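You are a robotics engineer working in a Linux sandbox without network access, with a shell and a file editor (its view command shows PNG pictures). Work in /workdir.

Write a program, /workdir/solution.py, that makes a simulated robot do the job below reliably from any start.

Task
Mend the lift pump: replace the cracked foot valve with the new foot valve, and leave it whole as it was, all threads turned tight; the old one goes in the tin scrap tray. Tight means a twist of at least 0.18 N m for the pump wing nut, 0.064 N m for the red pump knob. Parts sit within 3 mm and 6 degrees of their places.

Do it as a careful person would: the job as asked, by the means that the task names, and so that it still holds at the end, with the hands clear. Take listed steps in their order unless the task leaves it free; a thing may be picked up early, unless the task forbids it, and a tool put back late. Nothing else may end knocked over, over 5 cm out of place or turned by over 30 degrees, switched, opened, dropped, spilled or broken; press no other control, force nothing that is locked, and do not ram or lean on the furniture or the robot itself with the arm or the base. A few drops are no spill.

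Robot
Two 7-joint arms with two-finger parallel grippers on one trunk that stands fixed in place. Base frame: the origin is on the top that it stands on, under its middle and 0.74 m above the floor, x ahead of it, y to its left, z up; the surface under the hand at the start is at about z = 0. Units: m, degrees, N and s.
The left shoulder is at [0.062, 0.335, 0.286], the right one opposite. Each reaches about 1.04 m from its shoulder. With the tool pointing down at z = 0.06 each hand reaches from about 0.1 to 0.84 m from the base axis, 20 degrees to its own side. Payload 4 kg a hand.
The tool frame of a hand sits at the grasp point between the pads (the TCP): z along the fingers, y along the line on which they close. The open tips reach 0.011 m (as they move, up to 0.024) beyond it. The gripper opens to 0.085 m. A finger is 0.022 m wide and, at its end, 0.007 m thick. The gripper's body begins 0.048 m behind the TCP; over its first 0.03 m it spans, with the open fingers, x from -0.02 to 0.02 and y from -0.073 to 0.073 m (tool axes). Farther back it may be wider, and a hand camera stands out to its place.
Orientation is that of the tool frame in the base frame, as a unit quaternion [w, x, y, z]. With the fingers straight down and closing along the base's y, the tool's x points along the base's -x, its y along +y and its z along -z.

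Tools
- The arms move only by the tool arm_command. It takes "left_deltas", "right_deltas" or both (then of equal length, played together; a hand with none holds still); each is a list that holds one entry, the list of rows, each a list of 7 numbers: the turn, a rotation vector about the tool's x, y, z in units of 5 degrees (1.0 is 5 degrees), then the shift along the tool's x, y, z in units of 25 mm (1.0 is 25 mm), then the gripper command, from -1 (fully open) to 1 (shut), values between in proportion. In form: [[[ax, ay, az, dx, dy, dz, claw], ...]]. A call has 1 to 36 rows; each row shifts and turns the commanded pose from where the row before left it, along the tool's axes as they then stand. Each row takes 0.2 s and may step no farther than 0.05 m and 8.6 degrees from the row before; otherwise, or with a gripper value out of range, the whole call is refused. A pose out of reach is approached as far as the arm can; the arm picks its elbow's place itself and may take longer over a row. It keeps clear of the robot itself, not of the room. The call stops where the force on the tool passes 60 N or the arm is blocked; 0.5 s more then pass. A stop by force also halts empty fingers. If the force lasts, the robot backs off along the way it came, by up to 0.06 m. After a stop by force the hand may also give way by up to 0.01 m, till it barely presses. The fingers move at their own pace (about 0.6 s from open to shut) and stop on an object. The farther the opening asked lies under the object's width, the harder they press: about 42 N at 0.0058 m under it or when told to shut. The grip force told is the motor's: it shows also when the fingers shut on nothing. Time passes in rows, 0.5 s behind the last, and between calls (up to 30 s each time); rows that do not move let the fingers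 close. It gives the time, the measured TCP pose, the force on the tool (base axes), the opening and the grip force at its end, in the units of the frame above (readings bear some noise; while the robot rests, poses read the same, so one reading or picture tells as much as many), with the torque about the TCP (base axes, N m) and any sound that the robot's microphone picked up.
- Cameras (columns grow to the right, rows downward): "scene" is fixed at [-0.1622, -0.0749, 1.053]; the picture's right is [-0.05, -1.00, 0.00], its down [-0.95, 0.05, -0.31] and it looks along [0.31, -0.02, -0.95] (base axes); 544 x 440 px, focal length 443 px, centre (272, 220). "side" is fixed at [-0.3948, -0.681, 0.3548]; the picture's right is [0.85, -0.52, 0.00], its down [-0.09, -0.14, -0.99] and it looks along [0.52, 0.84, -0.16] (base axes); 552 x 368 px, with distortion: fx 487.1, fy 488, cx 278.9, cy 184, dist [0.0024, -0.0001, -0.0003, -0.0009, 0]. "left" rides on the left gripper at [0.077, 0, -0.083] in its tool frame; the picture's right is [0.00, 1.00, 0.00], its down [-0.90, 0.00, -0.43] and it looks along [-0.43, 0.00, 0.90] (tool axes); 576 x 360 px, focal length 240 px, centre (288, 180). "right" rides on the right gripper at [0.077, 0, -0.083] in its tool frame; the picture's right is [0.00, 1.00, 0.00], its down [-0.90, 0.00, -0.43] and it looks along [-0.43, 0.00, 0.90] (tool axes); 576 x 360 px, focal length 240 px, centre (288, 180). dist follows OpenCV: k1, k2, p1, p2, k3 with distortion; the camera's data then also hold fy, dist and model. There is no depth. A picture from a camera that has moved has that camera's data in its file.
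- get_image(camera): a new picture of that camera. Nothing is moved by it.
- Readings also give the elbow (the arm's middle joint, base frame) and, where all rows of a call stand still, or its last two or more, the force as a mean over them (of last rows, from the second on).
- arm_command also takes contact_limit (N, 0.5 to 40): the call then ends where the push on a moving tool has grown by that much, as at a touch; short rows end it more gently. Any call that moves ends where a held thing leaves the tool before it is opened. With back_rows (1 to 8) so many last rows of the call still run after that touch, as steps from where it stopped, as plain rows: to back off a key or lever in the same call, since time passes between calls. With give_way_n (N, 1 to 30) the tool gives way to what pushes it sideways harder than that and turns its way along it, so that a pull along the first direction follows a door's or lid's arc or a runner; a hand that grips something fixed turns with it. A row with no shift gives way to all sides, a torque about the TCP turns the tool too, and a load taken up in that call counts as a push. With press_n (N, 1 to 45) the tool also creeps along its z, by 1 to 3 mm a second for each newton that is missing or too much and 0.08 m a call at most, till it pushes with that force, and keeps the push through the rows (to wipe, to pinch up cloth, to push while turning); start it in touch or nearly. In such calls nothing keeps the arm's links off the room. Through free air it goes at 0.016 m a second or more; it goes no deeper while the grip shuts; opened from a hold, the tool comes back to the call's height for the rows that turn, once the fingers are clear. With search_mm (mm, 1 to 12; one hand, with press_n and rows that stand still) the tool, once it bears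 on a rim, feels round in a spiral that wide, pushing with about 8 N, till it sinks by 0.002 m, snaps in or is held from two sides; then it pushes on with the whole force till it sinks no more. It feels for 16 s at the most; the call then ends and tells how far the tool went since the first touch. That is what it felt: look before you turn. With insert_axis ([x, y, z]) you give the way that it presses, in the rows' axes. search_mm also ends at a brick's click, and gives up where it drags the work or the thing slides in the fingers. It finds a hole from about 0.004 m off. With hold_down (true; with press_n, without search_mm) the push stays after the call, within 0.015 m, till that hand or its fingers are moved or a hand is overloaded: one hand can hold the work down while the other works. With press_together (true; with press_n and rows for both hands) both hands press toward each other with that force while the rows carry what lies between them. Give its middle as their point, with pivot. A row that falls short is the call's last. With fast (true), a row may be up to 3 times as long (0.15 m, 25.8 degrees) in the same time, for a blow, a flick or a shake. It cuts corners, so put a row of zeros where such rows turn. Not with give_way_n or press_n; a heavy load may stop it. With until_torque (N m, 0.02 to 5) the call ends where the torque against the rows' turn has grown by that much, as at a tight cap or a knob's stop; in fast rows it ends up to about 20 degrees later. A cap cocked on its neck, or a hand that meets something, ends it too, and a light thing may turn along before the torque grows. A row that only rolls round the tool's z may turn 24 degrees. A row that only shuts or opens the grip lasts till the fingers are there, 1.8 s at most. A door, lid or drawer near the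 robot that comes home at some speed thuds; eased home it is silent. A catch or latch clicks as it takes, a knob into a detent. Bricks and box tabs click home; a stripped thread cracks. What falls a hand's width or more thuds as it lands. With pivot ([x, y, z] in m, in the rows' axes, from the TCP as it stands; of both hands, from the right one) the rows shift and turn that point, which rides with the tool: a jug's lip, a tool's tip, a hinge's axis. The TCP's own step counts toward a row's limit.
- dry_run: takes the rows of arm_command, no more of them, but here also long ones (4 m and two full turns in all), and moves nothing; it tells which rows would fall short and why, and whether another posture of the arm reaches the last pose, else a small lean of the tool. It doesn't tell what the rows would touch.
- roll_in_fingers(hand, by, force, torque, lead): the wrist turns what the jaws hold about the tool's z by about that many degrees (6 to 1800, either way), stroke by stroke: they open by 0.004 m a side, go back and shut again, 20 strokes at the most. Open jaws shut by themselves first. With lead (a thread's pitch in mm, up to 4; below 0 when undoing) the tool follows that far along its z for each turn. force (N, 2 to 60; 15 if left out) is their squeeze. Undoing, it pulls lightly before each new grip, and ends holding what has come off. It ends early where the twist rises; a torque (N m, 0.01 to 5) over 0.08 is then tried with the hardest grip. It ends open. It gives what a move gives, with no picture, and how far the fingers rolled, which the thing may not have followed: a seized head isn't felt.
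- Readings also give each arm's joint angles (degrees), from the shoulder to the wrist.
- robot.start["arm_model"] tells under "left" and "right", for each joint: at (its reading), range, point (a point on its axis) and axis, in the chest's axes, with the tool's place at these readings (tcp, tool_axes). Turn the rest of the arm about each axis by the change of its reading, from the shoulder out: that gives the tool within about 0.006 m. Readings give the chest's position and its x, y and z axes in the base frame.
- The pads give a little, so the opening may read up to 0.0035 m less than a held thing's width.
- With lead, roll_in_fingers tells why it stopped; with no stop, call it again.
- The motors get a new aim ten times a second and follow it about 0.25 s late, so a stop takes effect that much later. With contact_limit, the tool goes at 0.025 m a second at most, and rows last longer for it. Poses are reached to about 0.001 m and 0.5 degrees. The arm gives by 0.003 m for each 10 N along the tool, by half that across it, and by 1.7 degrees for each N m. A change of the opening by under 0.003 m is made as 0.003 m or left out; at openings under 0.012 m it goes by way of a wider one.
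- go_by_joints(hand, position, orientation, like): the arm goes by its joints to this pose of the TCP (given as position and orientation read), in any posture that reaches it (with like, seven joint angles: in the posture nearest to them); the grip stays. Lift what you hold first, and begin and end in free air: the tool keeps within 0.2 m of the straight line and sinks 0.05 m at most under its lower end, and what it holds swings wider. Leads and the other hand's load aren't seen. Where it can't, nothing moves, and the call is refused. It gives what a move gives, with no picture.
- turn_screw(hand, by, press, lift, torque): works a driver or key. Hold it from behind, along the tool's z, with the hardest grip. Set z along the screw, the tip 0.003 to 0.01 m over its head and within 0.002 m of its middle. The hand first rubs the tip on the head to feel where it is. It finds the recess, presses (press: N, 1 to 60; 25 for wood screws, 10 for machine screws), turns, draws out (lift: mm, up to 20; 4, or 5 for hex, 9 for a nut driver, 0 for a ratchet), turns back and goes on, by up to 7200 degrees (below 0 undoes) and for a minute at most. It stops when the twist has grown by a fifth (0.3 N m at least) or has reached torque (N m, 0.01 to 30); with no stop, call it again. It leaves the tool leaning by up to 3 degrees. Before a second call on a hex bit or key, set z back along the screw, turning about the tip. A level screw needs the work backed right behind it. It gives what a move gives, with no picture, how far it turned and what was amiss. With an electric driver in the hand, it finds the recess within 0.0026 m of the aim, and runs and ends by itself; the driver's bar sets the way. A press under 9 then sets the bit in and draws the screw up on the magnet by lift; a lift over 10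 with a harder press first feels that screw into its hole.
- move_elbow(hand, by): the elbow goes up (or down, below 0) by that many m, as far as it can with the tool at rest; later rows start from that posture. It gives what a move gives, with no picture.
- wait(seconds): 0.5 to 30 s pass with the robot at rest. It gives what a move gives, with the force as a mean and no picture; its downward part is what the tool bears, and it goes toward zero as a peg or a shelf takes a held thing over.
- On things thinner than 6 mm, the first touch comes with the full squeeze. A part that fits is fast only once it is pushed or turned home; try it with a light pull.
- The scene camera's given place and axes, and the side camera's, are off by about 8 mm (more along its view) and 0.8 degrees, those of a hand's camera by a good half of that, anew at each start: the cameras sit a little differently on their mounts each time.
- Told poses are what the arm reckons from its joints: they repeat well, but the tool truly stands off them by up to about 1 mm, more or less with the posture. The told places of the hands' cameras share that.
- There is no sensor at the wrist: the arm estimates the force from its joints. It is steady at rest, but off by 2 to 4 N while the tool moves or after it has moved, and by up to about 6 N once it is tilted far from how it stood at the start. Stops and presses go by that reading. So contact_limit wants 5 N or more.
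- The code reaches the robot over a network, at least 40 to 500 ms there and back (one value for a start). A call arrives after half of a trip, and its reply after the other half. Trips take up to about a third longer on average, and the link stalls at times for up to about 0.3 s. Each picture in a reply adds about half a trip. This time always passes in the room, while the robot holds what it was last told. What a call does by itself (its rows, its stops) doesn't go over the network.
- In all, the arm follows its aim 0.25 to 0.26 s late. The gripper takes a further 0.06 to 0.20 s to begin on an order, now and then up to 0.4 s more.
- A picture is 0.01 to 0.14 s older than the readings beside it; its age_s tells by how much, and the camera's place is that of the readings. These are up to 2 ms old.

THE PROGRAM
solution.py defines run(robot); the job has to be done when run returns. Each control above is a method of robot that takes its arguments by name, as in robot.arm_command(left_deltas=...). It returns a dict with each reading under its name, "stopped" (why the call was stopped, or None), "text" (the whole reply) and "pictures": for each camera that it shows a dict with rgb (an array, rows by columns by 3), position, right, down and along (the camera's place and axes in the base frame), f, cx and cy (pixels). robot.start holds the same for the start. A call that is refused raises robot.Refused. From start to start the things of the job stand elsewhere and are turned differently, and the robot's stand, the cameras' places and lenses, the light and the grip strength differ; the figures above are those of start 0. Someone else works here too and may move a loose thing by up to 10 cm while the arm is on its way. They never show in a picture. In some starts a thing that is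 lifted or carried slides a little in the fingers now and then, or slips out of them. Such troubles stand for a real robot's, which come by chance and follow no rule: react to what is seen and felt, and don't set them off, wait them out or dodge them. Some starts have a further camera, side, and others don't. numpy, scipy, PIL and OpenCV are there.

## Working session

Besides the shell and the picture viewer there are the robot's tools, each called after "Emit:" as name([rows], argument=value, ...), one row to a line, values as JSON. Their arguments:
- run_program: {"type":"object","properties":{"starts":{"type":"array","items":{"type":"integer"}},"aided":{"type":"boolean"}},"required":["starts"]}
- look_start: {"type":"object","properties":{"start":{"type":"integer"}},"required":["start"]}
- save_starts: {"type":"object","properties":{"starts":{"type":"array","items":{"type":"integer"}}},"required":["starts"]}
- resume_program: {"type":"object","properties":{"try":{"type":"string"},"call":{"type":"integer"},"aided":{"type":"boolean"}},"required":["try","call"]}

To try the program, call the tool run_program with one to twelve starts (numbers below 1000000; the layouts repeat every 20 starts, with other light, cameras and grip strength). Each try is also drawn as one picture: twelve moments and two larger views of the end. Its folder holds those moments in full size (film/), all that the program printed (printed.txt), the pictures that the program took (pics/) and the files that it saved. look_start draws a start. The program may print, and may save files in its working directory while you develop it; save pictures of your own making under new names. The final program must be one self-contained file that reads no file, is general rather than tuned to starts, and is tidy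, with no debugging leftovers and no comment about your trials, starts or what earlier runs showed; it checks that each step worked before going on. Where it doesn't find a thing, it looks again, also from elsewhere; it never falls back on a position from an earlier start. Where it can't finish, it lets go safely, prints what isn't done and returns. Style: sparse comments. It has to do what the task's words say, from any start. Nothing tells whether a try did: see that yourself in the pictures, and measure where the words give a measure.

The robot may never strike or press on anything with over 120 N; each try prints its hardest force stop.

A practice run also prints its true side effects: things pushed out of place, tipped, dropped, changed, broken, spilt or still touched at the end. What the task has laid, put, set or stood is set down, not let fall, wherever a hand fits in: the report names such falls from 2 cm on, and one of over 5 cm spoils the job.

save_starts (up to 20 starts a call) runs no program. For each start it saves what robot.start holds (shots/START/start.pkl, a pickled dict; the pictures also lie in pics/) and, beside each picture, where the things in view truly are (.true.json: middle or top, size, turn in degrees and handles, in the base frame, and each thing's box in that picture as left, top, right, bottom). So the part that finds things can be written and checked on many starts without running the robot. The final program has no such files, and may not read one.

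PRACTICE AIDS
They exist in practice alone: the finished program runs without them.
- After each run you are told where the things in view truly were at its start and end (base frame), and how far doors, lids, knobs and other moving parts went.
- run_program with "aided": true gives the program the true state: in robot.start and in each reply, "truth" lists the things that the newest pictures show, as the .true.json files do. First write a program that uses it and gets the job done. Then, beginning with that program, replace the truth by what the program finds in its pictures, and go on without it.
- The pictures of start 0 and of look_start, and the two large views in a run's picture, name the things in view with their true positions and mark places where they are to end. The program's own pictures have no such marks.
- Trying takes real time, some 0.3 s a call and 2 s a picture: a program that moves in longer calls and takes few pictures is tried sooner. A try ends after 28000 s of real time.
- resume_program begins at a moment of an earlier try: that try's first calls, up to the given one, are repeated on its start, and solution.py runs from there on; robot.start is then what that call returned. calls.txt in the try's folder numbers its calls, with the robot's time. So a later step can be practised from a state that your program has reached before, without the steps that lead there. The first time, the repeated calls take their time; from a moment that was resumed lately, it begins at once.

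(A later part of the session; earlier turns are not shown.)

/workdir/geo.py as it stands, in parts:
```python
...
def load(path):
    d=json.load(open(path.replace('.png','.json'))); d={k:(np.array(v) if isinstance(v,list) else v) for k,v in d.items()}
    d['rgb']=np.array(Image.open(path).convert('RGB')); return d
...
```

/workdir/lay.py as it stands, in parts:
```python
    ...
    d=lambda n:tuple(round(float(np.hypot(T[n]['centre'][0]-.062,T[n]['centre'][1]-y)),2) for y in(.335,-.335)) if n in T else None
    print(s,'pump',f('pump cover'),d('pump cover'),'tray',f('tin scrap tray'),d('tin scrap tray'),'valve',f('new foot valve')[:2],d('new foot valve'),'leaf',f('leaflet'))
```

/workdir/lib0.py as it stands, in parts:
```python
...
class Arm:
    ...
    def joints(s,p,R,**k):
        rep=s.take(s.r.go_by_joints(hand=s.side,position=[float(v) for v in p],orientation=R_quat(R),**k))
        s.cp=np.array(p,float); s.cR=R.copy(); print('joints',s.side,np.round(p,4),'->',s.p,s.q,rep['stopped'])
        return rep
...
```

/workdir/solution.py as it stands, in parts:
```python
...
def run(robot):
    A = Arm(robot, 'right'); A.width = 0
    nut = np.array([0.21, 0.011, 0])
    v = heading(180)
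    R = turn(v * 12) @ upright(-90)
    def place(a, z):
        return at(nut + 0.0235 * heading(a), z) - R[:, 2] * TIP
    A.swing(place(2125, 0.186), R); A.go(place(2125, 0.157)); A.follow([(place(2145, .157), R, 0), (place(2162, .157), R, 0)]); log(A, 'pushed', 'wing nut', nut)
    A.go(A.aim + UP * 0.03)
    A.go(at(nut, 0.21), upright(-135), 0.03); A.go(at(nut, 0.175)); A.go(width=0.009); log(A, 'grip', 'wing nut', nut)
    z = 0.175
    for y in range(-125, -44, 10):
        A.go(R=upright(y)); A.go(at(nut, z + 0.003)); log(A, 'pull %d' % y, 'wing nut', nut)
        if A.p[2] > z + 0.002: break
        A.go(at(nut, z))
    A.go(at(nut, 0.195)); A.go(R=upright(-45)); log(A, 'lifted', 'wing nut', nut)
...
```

```bash
cd /workdir && mkdir -p src && cat > src/a_base.py <<'E'
import re

import cv2
import numpy as np
from scipy.spatial.transform import Rotation

UP = np.array([0.0, 0.0, 1.0])
DOWN = np.diag([-1.0, 1.0, -1.0])
OPEN = 0.085
TIP = 0.024
WRIST = 0.3095


class Failed(Exception):
    pass


class Lost(Failed):
    pass


def turn(vector):
    return Rotation.from_rotvec(np.radians(vector)).as_matrix()


def turn_of(R):
    return np.degrees(Rotation.from_matrix(R).as_rotvec())


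def spun(yaw):
    return turn(UP * yaw)


def upright(yaw, lean=0.0):
    return spun(yaw) @ DOWN @ turn([0, lean, 0])


def heading(deg):
    return np.array([np.cos(np.radians(deg)), np.sin(np.radians(deg)), 0.0])


def bearing(v):
    return float(np.degrees(np.arctan2(v[1], v[0])))


def wrap(deg, span=360.0):
    return (deg + span / 2) % span - span / 2


def at(p, z):
    return np.array([p[0], p[1], z])


def apart(a, b):
    return float(np.hypot(a[0] - b[0], a[1] - b[1]))


def tilt(R):
    return float(np.degrees(np.arccos(np.clip(R[2, 2], -1, 1))))


def yaw_lean(R):
    """Splits an orientation into a turn about the vertical and a following lean."""
    axis = np.cross(UP, R[:, 2])
    lean = axis / max(np.linalg.norm(axis), 1e-9) * tilt(R)
    return bearing((turn(-lean) @ R)[:, 0]), lean


def nearest_on(a, b, p):
    return a + (b - a) * np.clip((p - a) @ (b - a) / max((b - a) @ (b - a), 1e-12), 0, 1)


class Arm:
    def __init__(self, robot, side):
        self.robot, self.side = robot, side
        self.sign = 1 if side == 'right' else -1
        self.shoulder = np.array([0.062, -0.335 * self.sign, 0.286])
        self.note(robot.start)
        self.aim, self.aim_R = self.p, self.R
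        self.width, self.load, self.resting = OPEN, None, False
        self.rows_done = 0

    def note(self, reply):
        s = self.side
        w, x, y, z = reply[s + '_orientation']
        self.p, self.R = np.array(reply[s + '_position'], float), Rotation.from_quat([x, y, z, w]).as_matrix()
        self.force = np.array(reply[s + '_wrist_force'], float)
        self.gap, self.joints = reply[s + '_finger_gap'], reply[s + '_joint angles']
        self.reply = reply
        return reply

    def roll(self, p, R):
        """The last joint's angle at this pose, with the elbow straight up."""
        return wrap(180 + self.sign * (yaw_lean(R @ DOWN)[0] - bearing(p - self.shoulder)))

    def reaches(self, p, R):
        wrist = p - WRIST * R[:, 2] - self.shoulder
        return 0.256 < np.linalg.norm(wrist) < 0.715 and np.hypot(*wrist[:2]) > 0.15

    def rows(self, stops, step):
        """Rows through the stops (place, orientation, opening), each with the pose that it aims at."""
        p, R, out = self.aim, self.aim_R, []
        for goal, goal_R, width in stops:
            p0, R0, spin = p, R, turn_of(R.T @ goal_R)
            rolls = np.abs(spin[:2]).max() < 0.2 and np.abs((R.T @ (goal - p))[:2]).max() < 2e-4 and abs(spin[2]) > 8
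            n = max(1, int(np.ceil(max(np.linalg.norm(goal - p) / step, np.linalg.norm(spin) / (20 if rolls else 8.3)) - 0.02)))
            for k in range(1, n + 1):
                shift = np.round(R.T @ (p0 + (goal - p0) * k / n - p), 4)
                twist = np.round(turn_of(R.T @ R0 @ turn(spin * k / n)), 1)
                if rolls:
                    shift[:2] = twist[:2] = 0
                p, R = p + R @ shift, R @ turn(twist)
                out.append(([*map(float, twist / 5), *map(float, shift / 0.025), float(1 - 2 * width / OPEN)], p, R, width))
        return out

    def follow(self, stops, step=0.045, **options):
        """Moves through the stops; returns why the move was cut short, or None."""
        rows = self.rows(stops, step)
        self.resting = False
        for first in range(0, len(rows), 36):
            part = rows[first:first + 36]
            why = self.note(self.robot.arm_command(**{self.side + '_deltas': [[r[0] for r in part]]}, **options))['stopped']
            row = re.search(r'row (\d+)', why or '')
            n = min(int(row.group(1)), len(part)) if row else len(part)
            line = [self.aim] + [r[1] for r in part]
            _, self.aim, self.aim_R, self.width = part[n - 1]
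            self.rows_done = first + n
            if why and "on the row's line" in why:
                near = [nearest_on(line[i - 1], line[i], self.p) for i in range(max(1, n - 3), n + 1)]
                self.aim = min(near, key=lambda q: np.linalg.norm(q - self.p))
            elif why or 'press_n' in options:
                self.aim, self.aim_R = self.p, self.R
            elif np.linalg.norm(self.p - self.aim) > 0.012:
                self.aim, self.aim_R, why = self.p, self.R, 'fell short'
            if why:
                if self.load and 'left the tool' in why:
                    raise Lost(self.load.name + ' slipped out')
                return why
        return None

    def go(self, p=None, R=None, width=None, **options):
        return self.follow([(self.aim if p is None else p, self.aim_R if R is None else R,
                             self.width if width is None else width)], **options)

    def swing(self, p, R):
        x, y, z, w = Rotation.from_matrix(R).as_quat()
        like = [self.sign * bearing(p - self.shoulder), 10, 0, 100, 0, 70, self.roll(p, R)]
        self.note(self.robot.go_by_joints(hand=self.side, position=[float(v) for v in p],
                                          orientation=[float(v) for v in (w, x, y, z)], like=[float(v) for v in like]))
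        self.aim, self.aim_R, self.resting = p, R, False

    def rest(self):
        if not self.resting:
            self.swing(at(self.shoulder + [0.22, 0, 0], 0.6), upright(180))
            self.resting = True
E
cat > src/b_room.py <<'E'


# Sizes of the pump; its frame has x along the studs and the spout towards -y.
STUD, STUD_TOP, SEAT_Z, COVER_Z, PISTON_Z = 0.056, 0.150, 0.030, 0.142, 0.052
PITCH, THREAD_TURNS = 0.001, 6
TRAY_FLOOR = 0.004


class Part:
    """A loose part; p is the middle of its foot. Blocks are (x, y, half length, half width, rounding, height)."""

    def __init__(self, name, kind, tips, width, opening, radius, height, blocks, grasp_yaws):
        self.name, self.kind, self.tips, self.width, self.opening = name, kind, tips, width, opening
        self.radius, self.height, self.blocks, self.grasp_yaws = radius, height, blocks, grasp_yaws
        self.p, self.R, self.held = None, np.eye(3), None

    @property
    def yaw(self):
        return yaw_lean(self.R)[0]

    def tool_for(self, p, R):
        """The tool pose that brings the held part to this pose."""
        offset, turned = self.held
        return p - R @ turned.T @ offset, R @ turned.T


def nut(name):
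    return Part(name, 'nut', 0.003, 0.0147, 0.034, 0.02, 0.022, [(0, 0, 0.012, 0, 0.008, 0.022)], (0, 180))


def valve(name, kind):
    return Part(name, kind, 0.008, 0.018, 0.045, 0.016, 0.022, [(0, 0, 0, 0, 0.016, 0.022)], range(0, 360, 15))


def barrel():
    return Part('barrel', 'barrel', 0.069, 0.049, 0.075, 0.065, 0.09,
                [(0, 0, 0, 0, 0.025, 0.09), (0, -0.04, 0, 0.017, 0.008, 0.07)], (35, 145))


def plunger():
    return Part('plunger with cover', 'top', 0.132, 0.038, 0.065, 0.075, 0.158,
                [(0, 0, 0.069, 0.027, 0, 0.06), (0, 0, 0, 0, 0.019, 0.158)], (90, 270))


def hand_balls(width):
    balls = [(0, 0, -0.11, 0.04), (0, 0, -0.17, 0.048), (0, 0, -0.24, 0.048), (0, 0, -0.31, 0.055), (0.085, 0, -0.09, 0.025)]
    for s in (1, -1):
        balls += [(0, s * (width / 2 + 0.004), 0.013, 0.011), (0, s * (width / 2 + 0.008), -0.008, 0.013),
                  (0, s * (width / 3 + 0.026), -0.035, 0.02), (0, s * 0.05, -0.065, 0.022), (0.07, s * 0.025, -0.18, 0.03)]
    return np.array(balls)


class Room:
    """What stands on the table, as upright blocks."""

    def __init__(self):
        self.things = {}
        self.put('trunk', np.zeros(3), 0, [(0, 0, 0, 0, 0.05, 0.07), (-0.02, 0, 0.09, 0.03, 0, 0.12), (-0.07, 0, 0.05, 0, 0.02, 1.0)])
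        for side in (1, -1):
            self.put('shoulder %d' % side, np.array([0.06, 0.33 * side, 0]), 0, [(0, 0, 0, 0, 0.065, 0.75)])

    def put(self, name, p, yaw, blocks):
        self.things[name] = [(*(p + spun(yaw) @ [x, y, 0])[:2], np.radians(yaw), a, b, r, p[2] + top) for x, y, a, b, r, top in blocks]

    def stand(self, part):
        if tilt(part.R) < 20:
            self.put(part.name, part.p, part.yaw, part.blocks)
        else:
            self.put(part.name, at(part.p + part.R[:, 2] * part.height / 2, 0), bearing(part.R[:, 2]),
                     [(0, 0, part.height / 2, part.radius, 0, 1.3 * part.radius)])

    def beside(self, points, without=()):
        """Level distances from each point to each block, and the blocks' heights."""
        x, y, yaw, a, b, r, top = np.array([k for name, blocks in self.things.items() if name not in without for k in blocks]).T
        dx, dy = points[:, 0, None] - x, points[:, 1, None] - y
        u, v = np.abs(dx * np.cos(yaw) + dy * np.sin(yaw)) - a, np.abs(dy * np.cos(yaw) - dx * np.sin(yaw)) - b
        return np.hypot(np.maximum(u, 0), np.maximum(v, 0)) - r, top

    def gaps(self, p, R, width, load=None, without=()):
        balls = hand_balls(width)
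        centres, radii = p + balls[:, :3] @ R.T, balls[:, 3]
        bottoms = centres[:, 2] - radii
        if load:
            foot = p + R @ load.held[0]
            centres, radii = np.vstack([centres, foot]), np.append(radii, load.radius)
            bottoms = np.append(bottoms, foot[2] - load.radius * np.sin(np.radians(min(tilt(R @ load.held[1]), 90))))
        level, top = self.beside(centres, without)
        return level - radii[:, None], bottoms[:, None] - top, bottoms

    def clearance(self, p, R, width, without=()):
        level, above, bottoms = self.gaps(p, R, width, None, without)
        return min(np.maximum(level, above).min(), bottoms.min() + 0.03)

    def route(self, arm, goal, goal_R, width):
        """Stops round the shoulder from the arm's aim to the goal, no higher than what is on the way demands."""
        ends = []
        for p, R in ((arm.aim, arm.aim_R), (goal, goal_R)):
            az = bearing(p - arm.shoulder)
            ends.append(np.array([apart(p, arm.shoulder), az, az + arm.sign * (arm.roll(p, R) - 180), p[2], *yaw_lean(R @ DOWN)[1]]))
        a, b = ends
        swept = np.hypot(b[0] - a[0], np.radians(b[1] - a[1]) * max(a[0], b[0]))
        n = max(1, int(np.ceil(max(swept / 0.035, np.hypot(b[2] - a[2], np.linalg.norm(b[4:] - a[4:])) / 7.8))))
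        poses, need = [], []
        for t in np.linspace(0, 1, n + 1):
            r, az, yaw, z, *lean = a + (b - a) * t
            p, R = at(arm.shoulder + r * heading(az), z), turn(lean) @ upright(yaw)
            level, above, bottoms = self.gaps(p, R, max(width, arm.width), arm.load)
            crossed = (level < 0.015) & (above > -0.4)
            poses.append((p, R))
            need.append(z + max(0, 0.02 - above[crossed].min(initial=1), 0.02 - bottoms.min()))
        need = np.array(need)
        heights = np.minimum(np.maximum.accumulate(need), np.maximum.accumulate(need[::-1])[::-1])
        padded = np.pad(heights, 1, mode='edge')
        heights = np.maximum(heights, np.maximum(padded[:-2], padded[2:]) - 0.015)
        stops = [(at(p, z), R, width) for (p, R), z in zip(poses, heights)]
        if heights[0] > a[3] + 0.01:
            stops.insert(0, stops[0])
        if heights[-1] > b[3] + 0.002:
            stops += [stops[-1], (goal, goal_R, width)]
        return stops

    def free_spot(self, part, arms, near):
        """The nearest place where the part can stand with room for a hand around it."""
        grid = np.mgrid[-0.42:0.421:0.015, -0.42:0.421:0.015].reshape(2, -1).T + near[:2]
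        level, top = self.beside(grid, [part.name])
        room = np.where(top > 0.06, 0.075, 0.05) + (0.04 if part.height > 0.05 else 0)
        cost = np.hypot(*(grid - near[:2]).T) + 10 * np.maximum(room - level, 0).max(1) + 10 * np.maximum(0.05 - grid[:, 0], 0)
        for arm in arms:
            cost += 20 * np.maximum(np.abs(np.hypot(*(grid - arm.shoulder[:2]).T) - 0.445) - 0.165, 0)
        return at(grid[np.argmin(cost)], 0)
E
cat > src/c_truth.py <<'E'


import pickle


class Eyes:
    NAMES = {'nut': 'wing nut', 'barrel': 'barrel', 'top': 'pump cover', 'new': 'new foot', 'old': 'cracked'}

    def __init__(self, robot):
        self.robot, self.shots, self.last = robot, [], robot.start

    def shoot(self, arm, tag):
        side = arm.side if arm else 'scene'
        r = self.robot.get_image(camera=side)
        self.last = r
        pic = dict(r['pictures'][side])
        pic['png'] = cv2.imencode('.png', pic.pop('rgb')[..., ::-1])[1]
        self.shots.append(dict(tag=tag, side=side, pic=pic, truth=r['truth'], t=r['time_s'], p=arm and arm.p, R=arm and arm.R, gap=arm and arm.gap,
                               held=arm and arm.load and (arm.load.kind, arm.load.held)))
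        pickle.dump(self.shots, open('shots.pkl', 'wb'))
        return r

    def true(self, name, near=None):
        c = [o for o in self.last['truth'] if name in o['name'] and ('centre' in o or 'top' in o)]
        if not c:
            return None
        return c[0] if near is None else min(c, key=lambda o: np.linalg.norm(np.array(o['centre']) - near))

    def pose(self, part):
        o = self.true(self.NAMES[part.kind], part.p if part.kind == 'nut' else None)
        if o is None:
            return None
        p = at(o['centre'], o['foot_top_z'][0])
        if part.kind == 'barrel':
            p = p + 0.0195 * heading(o['yaw'] + 90)
        if part.kind == 'top':
            p = at(p, self.true('knob')['foot_top_z'][1] - 0.158)
        return p, spun(o['yaw']), o['tilt']
E
cat > src/d_job.py <<'E'


class Job:
    def __init__(self, robot):
        self.robot, self.room, self.eyes = robot, Room(), Eyes(robot)
        self.arms = [Arm(robot, 'right'), Arm(robot, 'left')]
        self.nuts = [nut('first wing nut'), nut('second wing nut')]
        self.top, self.barrel = plunger(), barrel()
        self.old, self.new = valve('cracked valve', 'old'), valve('new valve', 'new')

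    def say(self, arm, *text):
        print('%.0f' % arm.reply['time_s'], arm.side[0], *text, np.round(arm.p * 1000, 1), 'g%.1f' % (arm.gap * 1000), 'j', np.round(arm.joints)[[2, 6]], 'Fz', arm.force[2])

    def use(self, arm):
        for other in self.arms:
            if other is not arm and not other.resting:
                self.withdraw(other)
        return arm

    def withdraw(self, arm):
        far = apart(arm.aim, arm.shoulder)
        self.travel(arm, at(arm.shoulder + min(max(far, 0.3), 0.5) * heading(bearing(arm.aim - arm.shoulder)), max(arm.aim[2], 0.36)),
                    upright(yaw_lean(arm.aim_R @ DOWN)[0]))
        arm.rest()

    def travel(self, arm, p, R, width=None):
        width = arm.width if width is None else width
        if arm.resting:
            far = apart(p, arm.shoulder)
            arm.swing(at(arm.shoulder + min(max(far, 0.3), 0.5) * heading(bearing(p - arm.shoulder)), 0.38), upright(yaw_lean(R @ DOWN)[0]))
        why = arm.follow(self.room.route(arm, p, R, width))
        if why:
            raise Failed('the way was blocked: ' + why)

    def best(self, arms, poses, width, without=(), lift=0.05):
        """The most comfortable of these tool poses, and the arm for it."""
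        ranked = []
        for arm in arms:
            for p, R in poses:
                roll = abs(arm.roll(p, R))
                if roll < 160 and arm.reaches(p, R) and arm.reaches(p + UP * lift, R):
                    free = self.room.clearance(p, R, width, without)
                    if free > 0.002:
                        cost = (tilt(R @ DOWN) / 4 + 100 * max(0.035 - free, 0) + max(roll - 90, 0) / 20
                                + abs(arm.roll(p, R) - arm.joints[6]) / 300 + 0.5 * (arm is not self.worker))
                        ranked.append((cost, len(ranked), arm, p, R))
        if not ranked:
            raise Failed('no hand gets there')
        return min(ranked)[2:]

    def survey(self):
        for arm in self.arms:
            arm.rest()
        self.eyes.shoot(None, 'survey')
        cover = self.eyes.true('pump cover')
        self.centre, self.yaw = at(cover['centre'], 0), cover['yaw']
        leaflet = self.eyes.true('leaflet')
        self.room.put('leaflet', at(leaflet['centre'], 0), leaflet['yaw'], [(0, y, 0.21, 0.033, 0, h) for y, h in ((-0.064, 0.1), (0, 0.19), (0.064, 0.27))])
        self.room.put('pump', self.centre, self.yaw, [(0, 0, 0.095, 0.058, 0, SEAT_Z), (STUD, 0, 0, 0, 0.006, STUD_TOP), (-STUD, 0, 0, 0, 0.006, STUD_TOP)])
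        self.find_tray()
        self.new.p, self.new.R, _ = self.eyes.pose(self.new)
        self.studs = [self.centre + s * STUD * heading(self.yaw) for s in (1, -1)]
        for part, p in zip((*self.nuts, self.top, self.barrel, self.old),
                           (*[at(s, COVER_Z) for s in self.studs], at(self.centre, PISTON_Z), at(self.centre, SEAT_Z), at(self.centre, SEAT_Z))):
            part.p, part.R = p, spun(self.yaw)
        for part in (*self.nuts, self.top, self.barrel, self.old, self.new):
            self.room.stand(part)
        self.worker = min(self.arms, key=lambda arm: abs(apart(self.centre, arm.shoulder) - 0.45) - 0.03 * arm.sign)
        for arm in sorted(self.arms, key=lambda arm: arm is self.worker):
            self.use(arm)
            az = bearing(self.centre - arm.shoulder)
            for roll, z in ((-100, 0.3), (0, 0.26), (100, 0.3)):
                self.travel(arm, at(self.centre, z), upright(az + 180 + roll), OPEN)
                self.eyes.shoot(arm, 'calibrate')
                self.say(arm, 'view')

    def find_tray(self):
        o = self.eyes.true('tray')
        self.tray = at(o.get('centre', o.get('top')), 0)
        self.room.put('tray', self.tray, o['yaw'], [(0, 0, 0.05, 0.045, 0, 0.024)])

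    def grasps(self, part):
        poses = []
        for yaw in part.grasp_yaws:
            for lean in (0, 4, -4, 10, -10, 18, -18, 26, -26, 34, -34):
                R = upright(part.yaw + yaw, lean)
                poses.append((part.p + UP * (part.tips + 0.009 * abs(np.sin(np.radians(lean)))) - TIP * R[:, 2], R))
        return poses

    def pick(self, part, arms, look=True):
        for _ in range(4):
            arm, p, R = self.best(arms, self.grasps(part), part.opening, self.around(part))
            self.use(arm)
            clear = max(part.height - part.tips + 0.025, 0.05)
            self.travel(arm, p + UP * clear, R, part.opening)
            if not look:
                break
            self.eyes.shoot(arm, 'hover ' + part.kind)
            seen = self.eyes.pose(part)
            if seen is None:
                self.eyes.shoot(None, 'lost ' + part.kind)
                seen = self.eyes.pose(part)
            if seen[2] > 10:
                raise Failed(part.name + ' has fallen over')
            moved = apart(seen[0], part.p)
            if moved > 0.003 or (part.kind != 'new' and part.kind != 'old' and abs(wrap(yaw_lean(seen[1])[0] - part.yaw, 180)) > 2):
                self.say(arm, 'MOVED', part.name, np.round(seen[0] - part.p, 4), yaw_lean(seen[1])[0] - part.yaw)
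                part.p, part.R = seen[:2]
                self.room.stand(part)
            else:
                break
        if arm.go(p, contact_limit=8):
            self.say(arm, 'touched on the way down')
        self.grip(arm, part)
        return arm

    def around(self, part):
        return [part.name] + ([self.barrel.name] if part is self.top else [])

    def grip(self, arm, part):
        arm.go(width=part.width - 0.008)
        self.say(arm, 'grip', part.name)
        if abs(arm.gap - part.width) > 0.004:
            raise Lost('missed the ' + part.name)
        part.held, arm.load = (arm.aim_R.T @ (part.p - arm.aim), arm.aim_R.T @ part.R), part
        self.room.things.pop(part.name, None)

    def check(self, arm, tag):
        part = arm.load
        self.eyes.shoot(arm, tag + ' ' + part.kind)
        part.p = arm.p + arm.R @ part.held[0]
        seen = self.eyes.pose(part)
        if seen is None:
            raise Lost(part.name + ' is gone')
        off = arm.R.T @ (seen[0] - part.p)
        self.say(arm, tag, part.name, 'off', np.round(off * 1000, 1), 'yaw %.1f tilt %d' % (wrap(yaw_lean(seen[1])[0] - yaw_lean(arm.R @ part.held[1])[0]), seen[2]))
        if np.linalg.norm(off) > 0.03:
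            raise Lost(part.name + ' is gone')
        if np.linalg.norm(off) > 0.0015:
            print('   SLID')
            part.held = (part.held[0] + off, part.held[1])

    def lift(self, arm, z):
        why = arm.go(arm.aim + UP * (z - arm.load.p[2]), step=0.02)
        if why:
            raise Failed('could not lift: ' + why)
        self.check(arm, 'lifted')

    def lower(self, arm, p, R, start=0.012, limit=6):
        """Brings the held part down to this pose until it touches; returns how far it stays above it."""
        tool, tool_R = arm.load.tool_for(p, R)
        arm.go(tool + UP * start, tool_R, step=0.02)
        why = arm.go(tool - UP * 0.005, contact_limit=limit)
        self.say(arm, 'lowered', arm.load.name, 'err', np.round((arm.p - tool) * 1000, 1), bool(why))
        return arm.p[2] - tool[2]

    def release(self, arm, p=None):
        part = arm.load
        part.p, part.R = arm.p + arm.R @ part.held[0], spun(yaw_lean(arm.R @ part.held[1])[0])
        arm.load = None
        arm.go(width=part.opening)
        arm.go(arm.aim + UP * max(part.height - part.tips + 0.025, 0.05))
        self.room.stand(part)
        self.eyes.shoot(arm, 'left ' + part.kind)
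        seen = self.eyes.pose(part)
        self.say(arm, 'left', part.name, seen and (np.round(seen[0], 4), round(yaw_lean(seen[1])[0]), seen[2]), 'believed', np.round(part.p, 4), round(part.yaw))

    def carry(self, arm, p, yaws, above, without=()):
        """Carries the held part to a little above this place, in the handiest of these turns; returns that turn."""
        part = arm.load
        _, tool, R = self.best([arm], [part.tool_for(p, spun(yaw)) for yaw in yaws], part.opening, without)
        self.travel(arm, tool + UP * above, R)
        self.check(arm, 'carried')
        return R @ part.held[1]

    def park(self, arm):
        spot = self.room.free_spot(arm.load, [arm], self.centre)
        R = self.carry(arm, spot, arm.load.yaw + np.arange(0, 360, 15), 0.03)
        self.lower(arm, spot, R)
        self.release(arm)

    def finger(self, arm, stud):
        """Tool poses that put the shut fingertips on a circle round the stud, leaning away from the knob."""
        out = bearing(stud - self.centre)
        yaw = min((out, out + 180), key=lambda y: abs(arm.roll(stud, upright(y))))
        R = turn(12 * heading(out + 90)) @ upright(yaw)

        def pose(angle, turns_up):
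            return at(stud + 0.0235 * heading(angle), COVER_Z + 0.009 + PITCH * max(turns_up, 0)) - TIP * R[:, 2], R, 0.0
        return yaw, pose

    def finger_down(self, arm, pose):
        p, R, _ = pose
        arm.go(at(arm.aim, max(arm.aim[2], 0.21)))
        if apart(arm.aim, p) > 0.04:
            self.travel(arm, at(p, 0.245), R, 0.0)
        arm.go(at(p, 0.21), R, 0.0)
        arm.go(p + UP * 0.016)
        return not arm.go(p, contact_limit=6)

    def undo(self, part, stud):
        arm = self.use(self.worker)
        yaw, pose = self.finger(arm, stud)
        wings = part.yaw
        total = 360 * THREAD_TURNS - 20 - (wings + 360 * THREAD_TURNS - 20 - (yaw - 45)) % 180
        self.finger_down(arm, pose(wings + 90, 0))
        angles = np.linspace(wings + 90, wings + 180 + total - 41, int(total / 22))[1:]
        why = arm.follow([pose(a, (a - wings - 140) / 360) for a in angles])
        self.say(arm, 'spun', why)
        arm.go(arm.aim + UP * 0.025)
        part.p, part.R = at(stud, COVER_Z + PITCH * total / 360), spun(yaw - 45)
        p = part.p + UP * (part.tips + TIP)
        arm.go(p + UP * 0.03, upright(yaw - 45), part.opening)
        self.eyes.shoot(arm, 'undone nut')
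        print(self.eyes.true('wing nut', part.p), yaw - 45)
        arm.go(p, contact_limit=8)
        self.grip(arm, part)
        arm.go(R=upright(yaw + 40))
        arm.go(p + UP * 0.004)
        self.say(arm, 'pulled')
        if arm.p[2] < p[2] + 0.002:
            raise Failed('still on')
        part.R = spun(yaw + 40)
        self.lift(arm, STUD_TOP + 0.02)
        self.park(arm)

    def seat(self, arm, p, R, start, high):
        """Lowers the part into its place, feeling for it if it catches on a rim."""
        left = self.lower(arm, p, R, start)
        if left > high:
            arm.follow([(arm.aim, arm.aim_R, arm.width)] * 2, press_n=8, search_mm=3)
            left = arm.p[2] - arm.load.tool_for(p, R)[0][2]
            self.say(arm, 'SEARCHED', round(left * 1000, 1))
        return left <= high

    def fasten(self, part, stud):
        arm = self.pick(part, [self.worker])
        self.lift(arm, 0.03)
        yaw, pose = self.finger(arm, stud)
        start = at(stud, COVER_Z + PITCH * THREAD_TURNS)
        R = upright(yaw + 15) @ part.held[1]
        tool, tool_R = part.tool_for(start, R)
        self.travel(arm, tool + UP * 0.025, tool_R)
        self.check(arm, 'carried')
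        self.seat(arm, start, R, 0.007, 0.001)
        z = arm.p[2]
        arm.go(arm.aim - UP * 0.0005, upright(yaw - 50))
        arm.go(at(arm.aim, z + 0.0035))
        self.say(arm, 'pulled')
        if arm.p[2] > z + 0.002:
            raise Failed('not on')
        arm.go(at(arm.aim, z))
        self.release(arm)
        wings = yaw - 35
        self.finger_down(arm, pose(wings - 90, THREAD_TURNS))
        seat = wings - 180 - (360 * THREAD_TURNS - 60) + 41
        why = arm.follow([pose(a, (a - seat) / 360) for a in np.arange(wings - 90, seat + 150, -22.5)[1:]])
        angles = np.arange(seat + 150, seat - 300, -15)
        why = arm.follow([pose(a, (a - seat) / 360) for a in angles], contact_limit=25)
        end = angles[arm.rows_done - 1]
        self.say(arm, 'tight', bool(why), end - seat)
        arm.follow([pose(end + 30, 0), pose(end + 45, 0), (pose(end + 45, 0)[0] + UP * 0.04, arm.aim_R, 0.0)])
        self.eyes.shoot(arm, 'tight nut')
        print(self.eyes.true('wing nut', at(stud, 0.15)), yaw)
        part.p, part.R = at(stud, COVER_Z), spun(end - 41)
        self.room.stand(part)

    def run(self):
        self.survey()
        for part, stud in zip(self.nuts, self.studs):
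            self.undo(part, stud)
        for part in (self.top, self.barrel):
            arm = self.pick(part, [self.worker])
            self.lift(arm, STUD_TOP + 0.02)
            self.park(arm)
        self.old.grasp_yaws = (45, 135, 225, 315)
        arms = [arm for arm in self.arms if arm.reaches(at(self.tray, 0.04), DOWN) and arm.reaches(at(self.tray, 0.12), DOWN)] or self.arms
        arm = self.pick(self.old, arms)
        self.lift(arm, 0.07)
        R = self.carry(arm, at(self.tray, TRAY_FLOOR), self.old.yaw + np.arange(0, 360, 15), 0.06, ['tray'])
        tray = self.tray
        self.find_tray()
        if apart(tray, self.tray) > 0.003:
            print('TRAY MOVED', self.tray - tray)
            R = self.carry(arm, at(self.tray, TRAY_FLOOR), self.old.yaw + np.arange(0, 360, 15), 0.06, ['tray'])
        self.lower(arm, at(self.tray, TRAY_FLOOR), R)
        self.release(arm)
        for _ in range(2):
            arm = self.pick(self.new, self.arms)
            self.lift(arm, 0.03)
            if tilt(arm.aim_R @ DOWN) < 5:
                break
            self.park(arm)
        hand = yaw_lean(arm.aim_R @ DOWN)[0]
        R = self.carry(arm, at(self.centre, SEAT_Z), [self.new.yaw - hand + self.yaw + y for y in (45, 135, 225, 315)], 0.03)
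        self.seat(arm, at(self.centre, SEAT_Z), R, 0.012, 0.002)
        self.release(arm)
        arm = self.pick(self.barrel, [self.worker])
        self.lift(arm, 0.03)
        R = self.carry(arm, at(self.centre, SEAT_Z), [self.yaw], 0.035)
        self.seat(arm, at(self.centre, SEAT_Z), R, 0.026, 0.002)
        self.release(arm)
        arm = self.pick(self.top, [self.worker])
        self.lift(arm, 0.03)
        R = self.carry(arm, at(self.centre, PISTON_Z), [self.yaw, self.yaw + 180], 0.088)
        self.seat(arm, at(self.centre, 0.09), R, 0.037, 0.002)
        self.eyes.shoot(arm, 'cover on')
        print(self.eyes.true('pump cover'))
        self.lower(arm, at(self.centre, PISTON_Z), R, 0.012, 10)
        self.release(arm)
        for part, stud in zip(self.nuts, self.studs):
            self.fasten(part, stud)
        self.withdraw(self.worker)


def run(robot):
    job = Job(robot)
    try:
        job.run()
    except Failed as why:
        print('FAILED', why)
        arm = [a for a in job.arms if not a.resting][0]
        arm.note(robot.wait(seconds=2))
        job.eyes.shoot(arm, 'failed')
        job.eyes.shoot(None, 'failed')
        print([(o['name'], o['centre'], o['yaw'], o['tilt']) for o in job.eyes.last['truth'] if 'centre' in o])
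E
cat src/a_base.py src/b_room.py src/c_truth.py src/d_job.py > solution.py && python3 -c "import solution"
```

```text
(no output)
```

```bash
cd /workdir && cat > mock.py <<'E'
import sys, json, pickle, numpy as np, importlib, io, contextlib
from scipy.spatial.transform import Rotation as Rot
import solution as S
def layout(s):
    T=[]
    for cam in ('scene','side','left','right'):
        for o in json.load(open('shots/%d/pics/000_%s.true.json'%(s,cam)))['things']:
            if not any(t['name']==o['name'] for t in T): T.append(o)
    return {o['name']:o for o in T}
class Refused(Exception): pass
class Mock:
    Refused=Refused
    def __init__(s,n):
        s.start=pickle.load(open('shots/%d/start.pkl'%n,'rb')); s.L=L=layout(n); s.t=0; s.notes=[]; s.pics=0; s.calls=0
        s.A={k:dict(p=np.array(s.start[k+'_position']),R=S.DOWN.copy(),w=0.085,gap=0.085,hold=None) for k in('left','right')}
        c=S.at(L['pump cover']['centre'],0); y=L['pump cover']['yaw']; s.c=c; s.y=y
        s.O={'n1':[S.at(c+.056*S.heading(y),.148),S.spun(y-45)],'n2':[S.at(c-.056*S.heading(y),.148),S.spun(y-45)],'top':[S.at(c,.052),S.spun(y)],'barrel':[S.at(c,.03),S.spun(y)],'old':[S.at(c,.03),S.spun(y)],'new':[S.at(L['new foot valve']['centre'],0),np.eye(3)]}
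        s.W={'n1':(.0147,.003),'n2':(.0147,.003),'top':(.038,.132),'barrel':(.049,.069),'old':(.018,.008),'new':(.018,.008)}
        s.was=set(); s.start.update(s.rep())
    def truth(s):
        T=[s.L['leaflet'],s.L['tin scrap tray']]
        for k,(p,R) in s.O.items():
            nm={'n1':'pump wing nut','n2':'pump wing nut','top':'pump cover','barrel':'pump barrel','old':'cracked foot valve','new':'new foot valve'}[k]
            y=S.yaw_lean(R)[0]; c=p-(0.0195*S.heading(y+90) if k=='barrel' else 0)
            T.append(dict(name=nm,centre=list(c),yaw=y,tilt=S.tilt(R),foot_top_z=[p[2],0]))
            if k=='top': T.append(dict(name='red pump knob',centre=list(c),yaw=y,tilt=0,foot_top_z=[0,p[2]+.158]))
        return T
    def rep(s,why=None):
        r=dict(stopped=why,time_s=s.t,text='',truth=s.truth()); s.calls+=1
        for k,a in s.A.items():
            x,y,z,w=Rot.from_matrix(a['R']).as_quat(); sg=1 if k=='right' else -1
            j7=S.wrap(180+sg*(S.yaw_lean(a['R']@S.DOWN)[0]-S.bearing(a['p']-np.array([.062,-.335*sg,0]))))
            r.update({k+'_position':list(a['p']),k+'_orientation':[w,x,y,z],k+'_wrist_force':[0,0,0],k+'_finger_gap':a['gap'],k+'_joint angles':[0]*6+[j7],k+'_grasp_force':0})
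        return r
    def reach(s,k):
        a=s.A[k]; d=np.linalg.norm(a['p']-.3095*a['R'][:,2]-np.array([.062,.335 if k=='left' else -.335,.286]))
        if not .245<d<.73: s.notes.append('reach %s %.3f t%.0f'%(k,d,s.t))
    def go_by_joints(s,hand,position,orientation,like):
        w,x,y,z=orientation; s.A[hand].update(p=np.array(position),R=Rot.from_quat([x,y,z,w]).as_matrix()); s.t+=3.5; s.reach(hand); return s.rep()
    def wait(s,seconds): s.t+=seconds; return s.rep()
    def get_image(s,camera):
        s.pics+=1; r=s.rep(); r['pictures']={camera:dict(rgb=np.zeros((4,4,3),np.uint8))}; return r
    def arm_command(s,left_deltas=None,right_deltas=None,**o):
        k='left' if left_deltas else 'right'; rows=(left_deltas or right_deltas)[0]; a=s.A[k]; s.t+=.7
        assert 1<=len(rows)<=36
        for i,r in enumerate(rows):
            rv=np.array(r[:3])*5; d=np.array(r[3:6])*.025
            assert np.linalg.norm(d)<=.05 and abs(r[6])<=1,r
            assert np.linalg.norm(rv)<=8.6 or (not rv[:2].any() and not d[:2].any() and abs(rv[2])<=24),r
            s.t+=max(.2,np.linalg.norm(d)/.025 if 'contact_limit' in o else 0)
            p0=a['p']; a['p']=a['p']+a['R']@d; a['R']=a['R']@S.turn(rv); a['w']=(1-r[6])*.085/2; s.reach(k)
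            if a['hold'] and a['w']>s.W[a['hold'][0]][0]:
                n=a['hold'][0]; a['hold']=None; s.was.add(n)
            if not a['hold']:
                a['gap']=a['w']; tip=a['p']+a['R'][:,2]*.024
                for n,(p,R) in s.O.items():
                    if np.linalg.norm(p+S.UP*s.W[n][1]-tip)<.007 and 0.001<a['w']<s.W[n][0]:
                        if n in('n1','n2') and n not in s.was: R=s.O[n][1]=S.spun(S.yaw_lean(a['R']@S.DOWN)[0])
                        a['hold']=(n,a['R'].T@(p-a['p']),a['R'].T@R); a['gap']=s.W[n][0]; s.t+=.5
            if a['hold']:
                n,o_,Q=a['hold']; p=a['p']+a['R']@o_; floor=0; tr=s.L['tin scrap tray']
                if S.apart(p,tr.get('centre',tr.get('top')))<.04: floor=.004
                if S.apart(p,s.c)<.005: floor=.052 if n=='top' else .03
                onstud=n in('n1','n2') and abs(S.apart(p,s.c)-.056)<.003
                if onstud: floor=.1478
                why=None
                if onstud and n in s.was and s.O[n][0][2]<.1485 and p[2]>.1485:
                    a['p']=a['p']+S.UP*(.148-p[2]); p[2]=.148
                if p[2]<floor-1e-4 and 'contact_limit' in o:
                    a['p']=a['p']+S.UP*(floor-p[2]); p[2]=floor; why="stopped in row %d: on the row's line"%(i+1)
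                s.O[n]=[p,a['R']@Q]
                if why: return s.rep(why)
            if o.get('contact_limit',0)>20 and i==11: return s.rep("stopped in row %d: on the row's line"%(i+1))
        return s.rep()
if __name__=='__main__':
    S.pickle=type('P',(),dict(dump=staticmethod(lambda *a:None)))
    for n in map(int,sys.argv[1:]) if len(sys.argv)>1 else range(20):
        m=Mock(n); out=io.StringIO()
        try:
            with contextlib.redirect_stdout(out): S.run(m)
        except Exception as e:
            import traceback; traceback.print_exc()
        T=out.getvalue()
        if len(sys.argv)==2: print(T)
        print(n,'t%.0f'%m.t,'pics',m.pics,'calls',m.calls,m.notes[:3],[l for l in T.split('\n') if 'FAILED' in l],' | '.join(' '.join(l.split()[1:2]+l.split('believed')[1].split()[:3]) for l in T.split('\n') if ' left ' in l)[:230])
E
time python3 mock.py; rm -f shots.pkl
```

```text
0 t338 pics 50 calls 203 [] [] l [ 3.3e-01 -4.5e-02 | l [ 3.30e-01 -1.05e-01 | l [ 0.225 -0.24 | l [0.345 0.27 0. | l [0.3 0.136 0.004] | l [ 0.21 -0.045 | l [ 0.2101 -0.045 | l [ 0.21 -0.045 | l [ 0.21 -0.101 | l [0.21 0.0109 0.1445]
1 t341 pics 50 calls 203 [] [] r [ 3.3e-01 5.5e-02 | r [ 9.00e-02 1.15e-01 | r [0.345 0.205 0. | r [ 0.3899 -0.2449 | r [0.182 0.245 0.004] | r [0.21 0.055 0.03 | r [0.21 0.055 0.03 | r [0.2099 0.055 0.052 | r [ 0.21 -0.001 | r [0.21 0.1111 0.1445]
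2 t345 pics 50 calls 204 ['reach right 0.750 t176', 'reach right 0.767 t176', 'reach right 0.767 t176'] [] r [ 3.3e-01 5.1e-03 | r [ 3.3e-01 -7.0e-02 | r [0.255 0.2 0. | r [ 0.3 -0.175 | r [0.115 0.208 0.004] | r [0.21 0.005 0.03 | r [0.2099 0.005 0.03 | r [0.21 0.0051 0.052 | r [ 0.21 -0.0509 | r [0.2099 0.061 0.1445]
3 t354 pics 50 calls 209 [] [] l [ 4.55e-01 -3.00e-02 | l [ 3.95e-01 -3.00e-02 | l [0.365 0.24 0. | l [0.26 0.09 0. | l [0.675 0.1729 0.004 | r [0.455 0.09 0.03 | l [0.4549 0.09 0.03 | l [0.455 0.09 0.052] | l [0.399 0.09 0.1444] | l [0.5111 0.09 0.1445]
4 t340 pics 50 calls 203 [] [] r [ 3.80e-01 1.05e-01 | r [ 1.400e-01 1.651e-01 | r [ 0.3501 -0.075 | r [ 0.185 -0.075 | r [0.222 0.3429 0.004 | r [0.26 0.105 0.03 | r [0.26 0.105 0.03 | r [0.26 0.105 0.052] | r [0.2599 0.0489 0.1444] | r [0.26 0.161 0.1445]
5 t355 pics 50 calls 209 [] [] r [ 3.3e-01 5.0e-03 | r [ 3.3e-01 8.0e-02 | r [ 0.315 0.2 | r [ 0.345 -0.3101 | r [0.16 0.197 0.004] | l [0.21 0.005 0.03 | r [0.21 0.005 0.03 | r [0.21 0.005 0.052] | r [ 0.2101 -0.051 | r [0.21 0.061 0.1445]
6 t358 pics 50 calls 209 [] [] r [ 3.3e-01 5.5e-02 | r [ 9.000e-02 1.151e-01 | r [ 0.3601 -0.05 | r [ 0.33 -0.245 | r [0.315 0.228 0.004] | l [0.21 0.055 0.03 | r [0.21 0.055 0.03 | r [0.21 0.055 0.052] | r [ 0.2101 -0.0009 | r [0.2099 0.111 0.1445]
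7 t338 pics 50 calls 203 [] [] l [ 4.55e-01 -3.00e-02 | l [ 3.95e-01 2.10e-01 | l [0.2601 0.09 0. | l [0.635 0.18 0. | l [0.634 0.0189 0.004 | l [0.455 0.0899 0.03 | l [0.455 0.09 0.03 | l [0.455 0.09 0.052] | l [0.399 0.0899 0.1444] | l [0.5109 0.0899 0.1445]
8 t174 pics 27 calls 103 [] ['FAILED no hand gets there'] r [ 3.80e-01 1.55e-01 | r [ 1.40e-01 9.51e-02 | r [ 0.26 -0.04 | r [ 0.05 0.155
9 t354 pics 50 calls 209 [] [] r [ 3.3e-01 5.0e-03 | r [ 3.301e-01 -5.500e-02 | r [0.36 0.11 0. | r [ 0.3 -0.175 | r [0.209 0.2371 0.004 | l [0.21 0.005 0.03 | r [0.2099 0.005 0.03 | r [0.21 0.005 0.052] | r [ 0.21 -0.051 | r [0.21 0.061 0.1445]
10 t352 pics 50 calls 209 [] [] r [ 4.e-01 -3.e-02 | r [ 2.95e-01 2.10e-01 | r [ 0.16 0.105 | r [ 0.535 -0. | l [0.563 0.173 0.004] | r [0.355 0.09 0.03 | r [0.3549 0.09 0.03 | r [0.355 0.09 0.052] | r [0.299 0.09 0.1444] | r [0.4109 0.0899 0.1445]
11 t356 pics 50 calls 209 [] [] r [ 3.3e-01 2.0e-02 | r [ 3.15e-01 -4.00e-02 | r [ 0.075 0.155 | r [ 0.345 -0.325 | r [0.259 0.219 0.004] | l [0.21 0.005 0.03 | r [0.21 0.005 0.03 | r [0.21 0.005 0.052] | r [ 0.2099 -0.051 | r [0.21 0.0609 0.1445]
12 t355 pics 50 calls 209 [] [] r [ 3.3e-01 5.0e-03 | r [ 3.301e-01 -5.500e-02 | r [0.36 0.11 0. | r [ 0.33 -0.1599 | r [0.1641 0.176 0.004 | l [0.21 0.005 0.03 | r [0.21 0.005 0.03 | r [0.21 0.005 0.052] | r [ 0.2099 -0.051 | r [0.2099 0.061 0.1445]
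13 t359 pics 50 calls 209 [] [] r [ 3.3e-01 1.0e-02 | r [ 8.99e-02 1.15e-01 | r [ 0.3 -0.125 | r [ 0.345 -0.365 | r [0.255 0.273 0.004] | l [0.21 0.055 0.03 | r [0.21 0.055 0.03 | r [0.21 0.055 0.052] | r [ 0.2099 -0.0009 | r [0.21 0.111 0.1445]
14 t355 pics 50 calls 209 [] [] r [ 2.8e-01 5.0e-03 | r [ 2.8e-01 -5.5e-02 | r [0.31 0.11 0. | r [ 0.31 -0.1601 | r [0.17 0.187 0.004] | l [0.16 0.005 0.03 | r [0.16 0.005 0.03 | r [0.16 0.005 0.052] | r [ 0.16 -0.051 | r [0.16 0.061 0.1445]
15 t174 pics 27 calls 103 [] ['FAILED no hand gets there'] r [ 3.800e-01 1.201e-01 | r [ 1.40e-01 1.65e-01 | r [ 0.26 -0.09 | r [ 0.395 -0.18
16 t357 pics 50 calls 209 [] [] r [ 3.80e-01 1.05e-01 | r [ 1.40e-01 1.65e-01 | r [ 0.26 -0.09 | r [ 0.3649 -0.225 | r [0.325 0.286 0.004] | l [0.26 0.105 0.03 | r [0.2601 0.105 0.03 | r [0.26 0.105 0.052] | r [0.26 0.049 0.1444] | r [0.2599 0.161 0.1445]
17 t344 pics 50 calls 203 [] [] r [ 3.30e-01 1.05e-01 | r [ 9.000e-02 1.649e-01 | r [ 0.21 -0.0899 | r [0.36 0.0151 0. | r [0.227 0.334 0.004] | r [0.21 0.1051 0.03 | r [0.21 0.1051 0.03 | r [0.21 0.105 0.052] | r [0.21 0.0489 0.1444] | r [0.21 0.1611 0.1445]
18 t338 pics 50 calls 203 [] [] r [ 3.3e-01 5.5e-02 | r [ 9.00e-02 1.15e-01 | r [0.345 0.145 0. | r [ 0.375 -0.2299 | r [0.2519 0.253 0.004 | r [0.21 0.055 0.03 | r [0.2101 0.055 0.03 | r [0.21 0.0549 0.052 | r [ 0.21 -0.001 | r [0.2101 0.111 0.1445]
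19 t338 pics 50 calls 203 [] [] r [ 3.80e-01 1.05e-01 | r [ 1.399e-01 1.650e-01 | r [ 0.26 -0.0901 | r [0.41 0.015 0. | r [0.353 0.287 0.004] | r [0.26 0.105 0.03 | r [0.26 0.105 0.03 | r [0.26 0.105 0.052] | r [0.26 0.0489 0.1444] | r [0.2599 0.161 0.1445]
real	0m10.455s
user	0m10.226s
sys	0m0.226s
```

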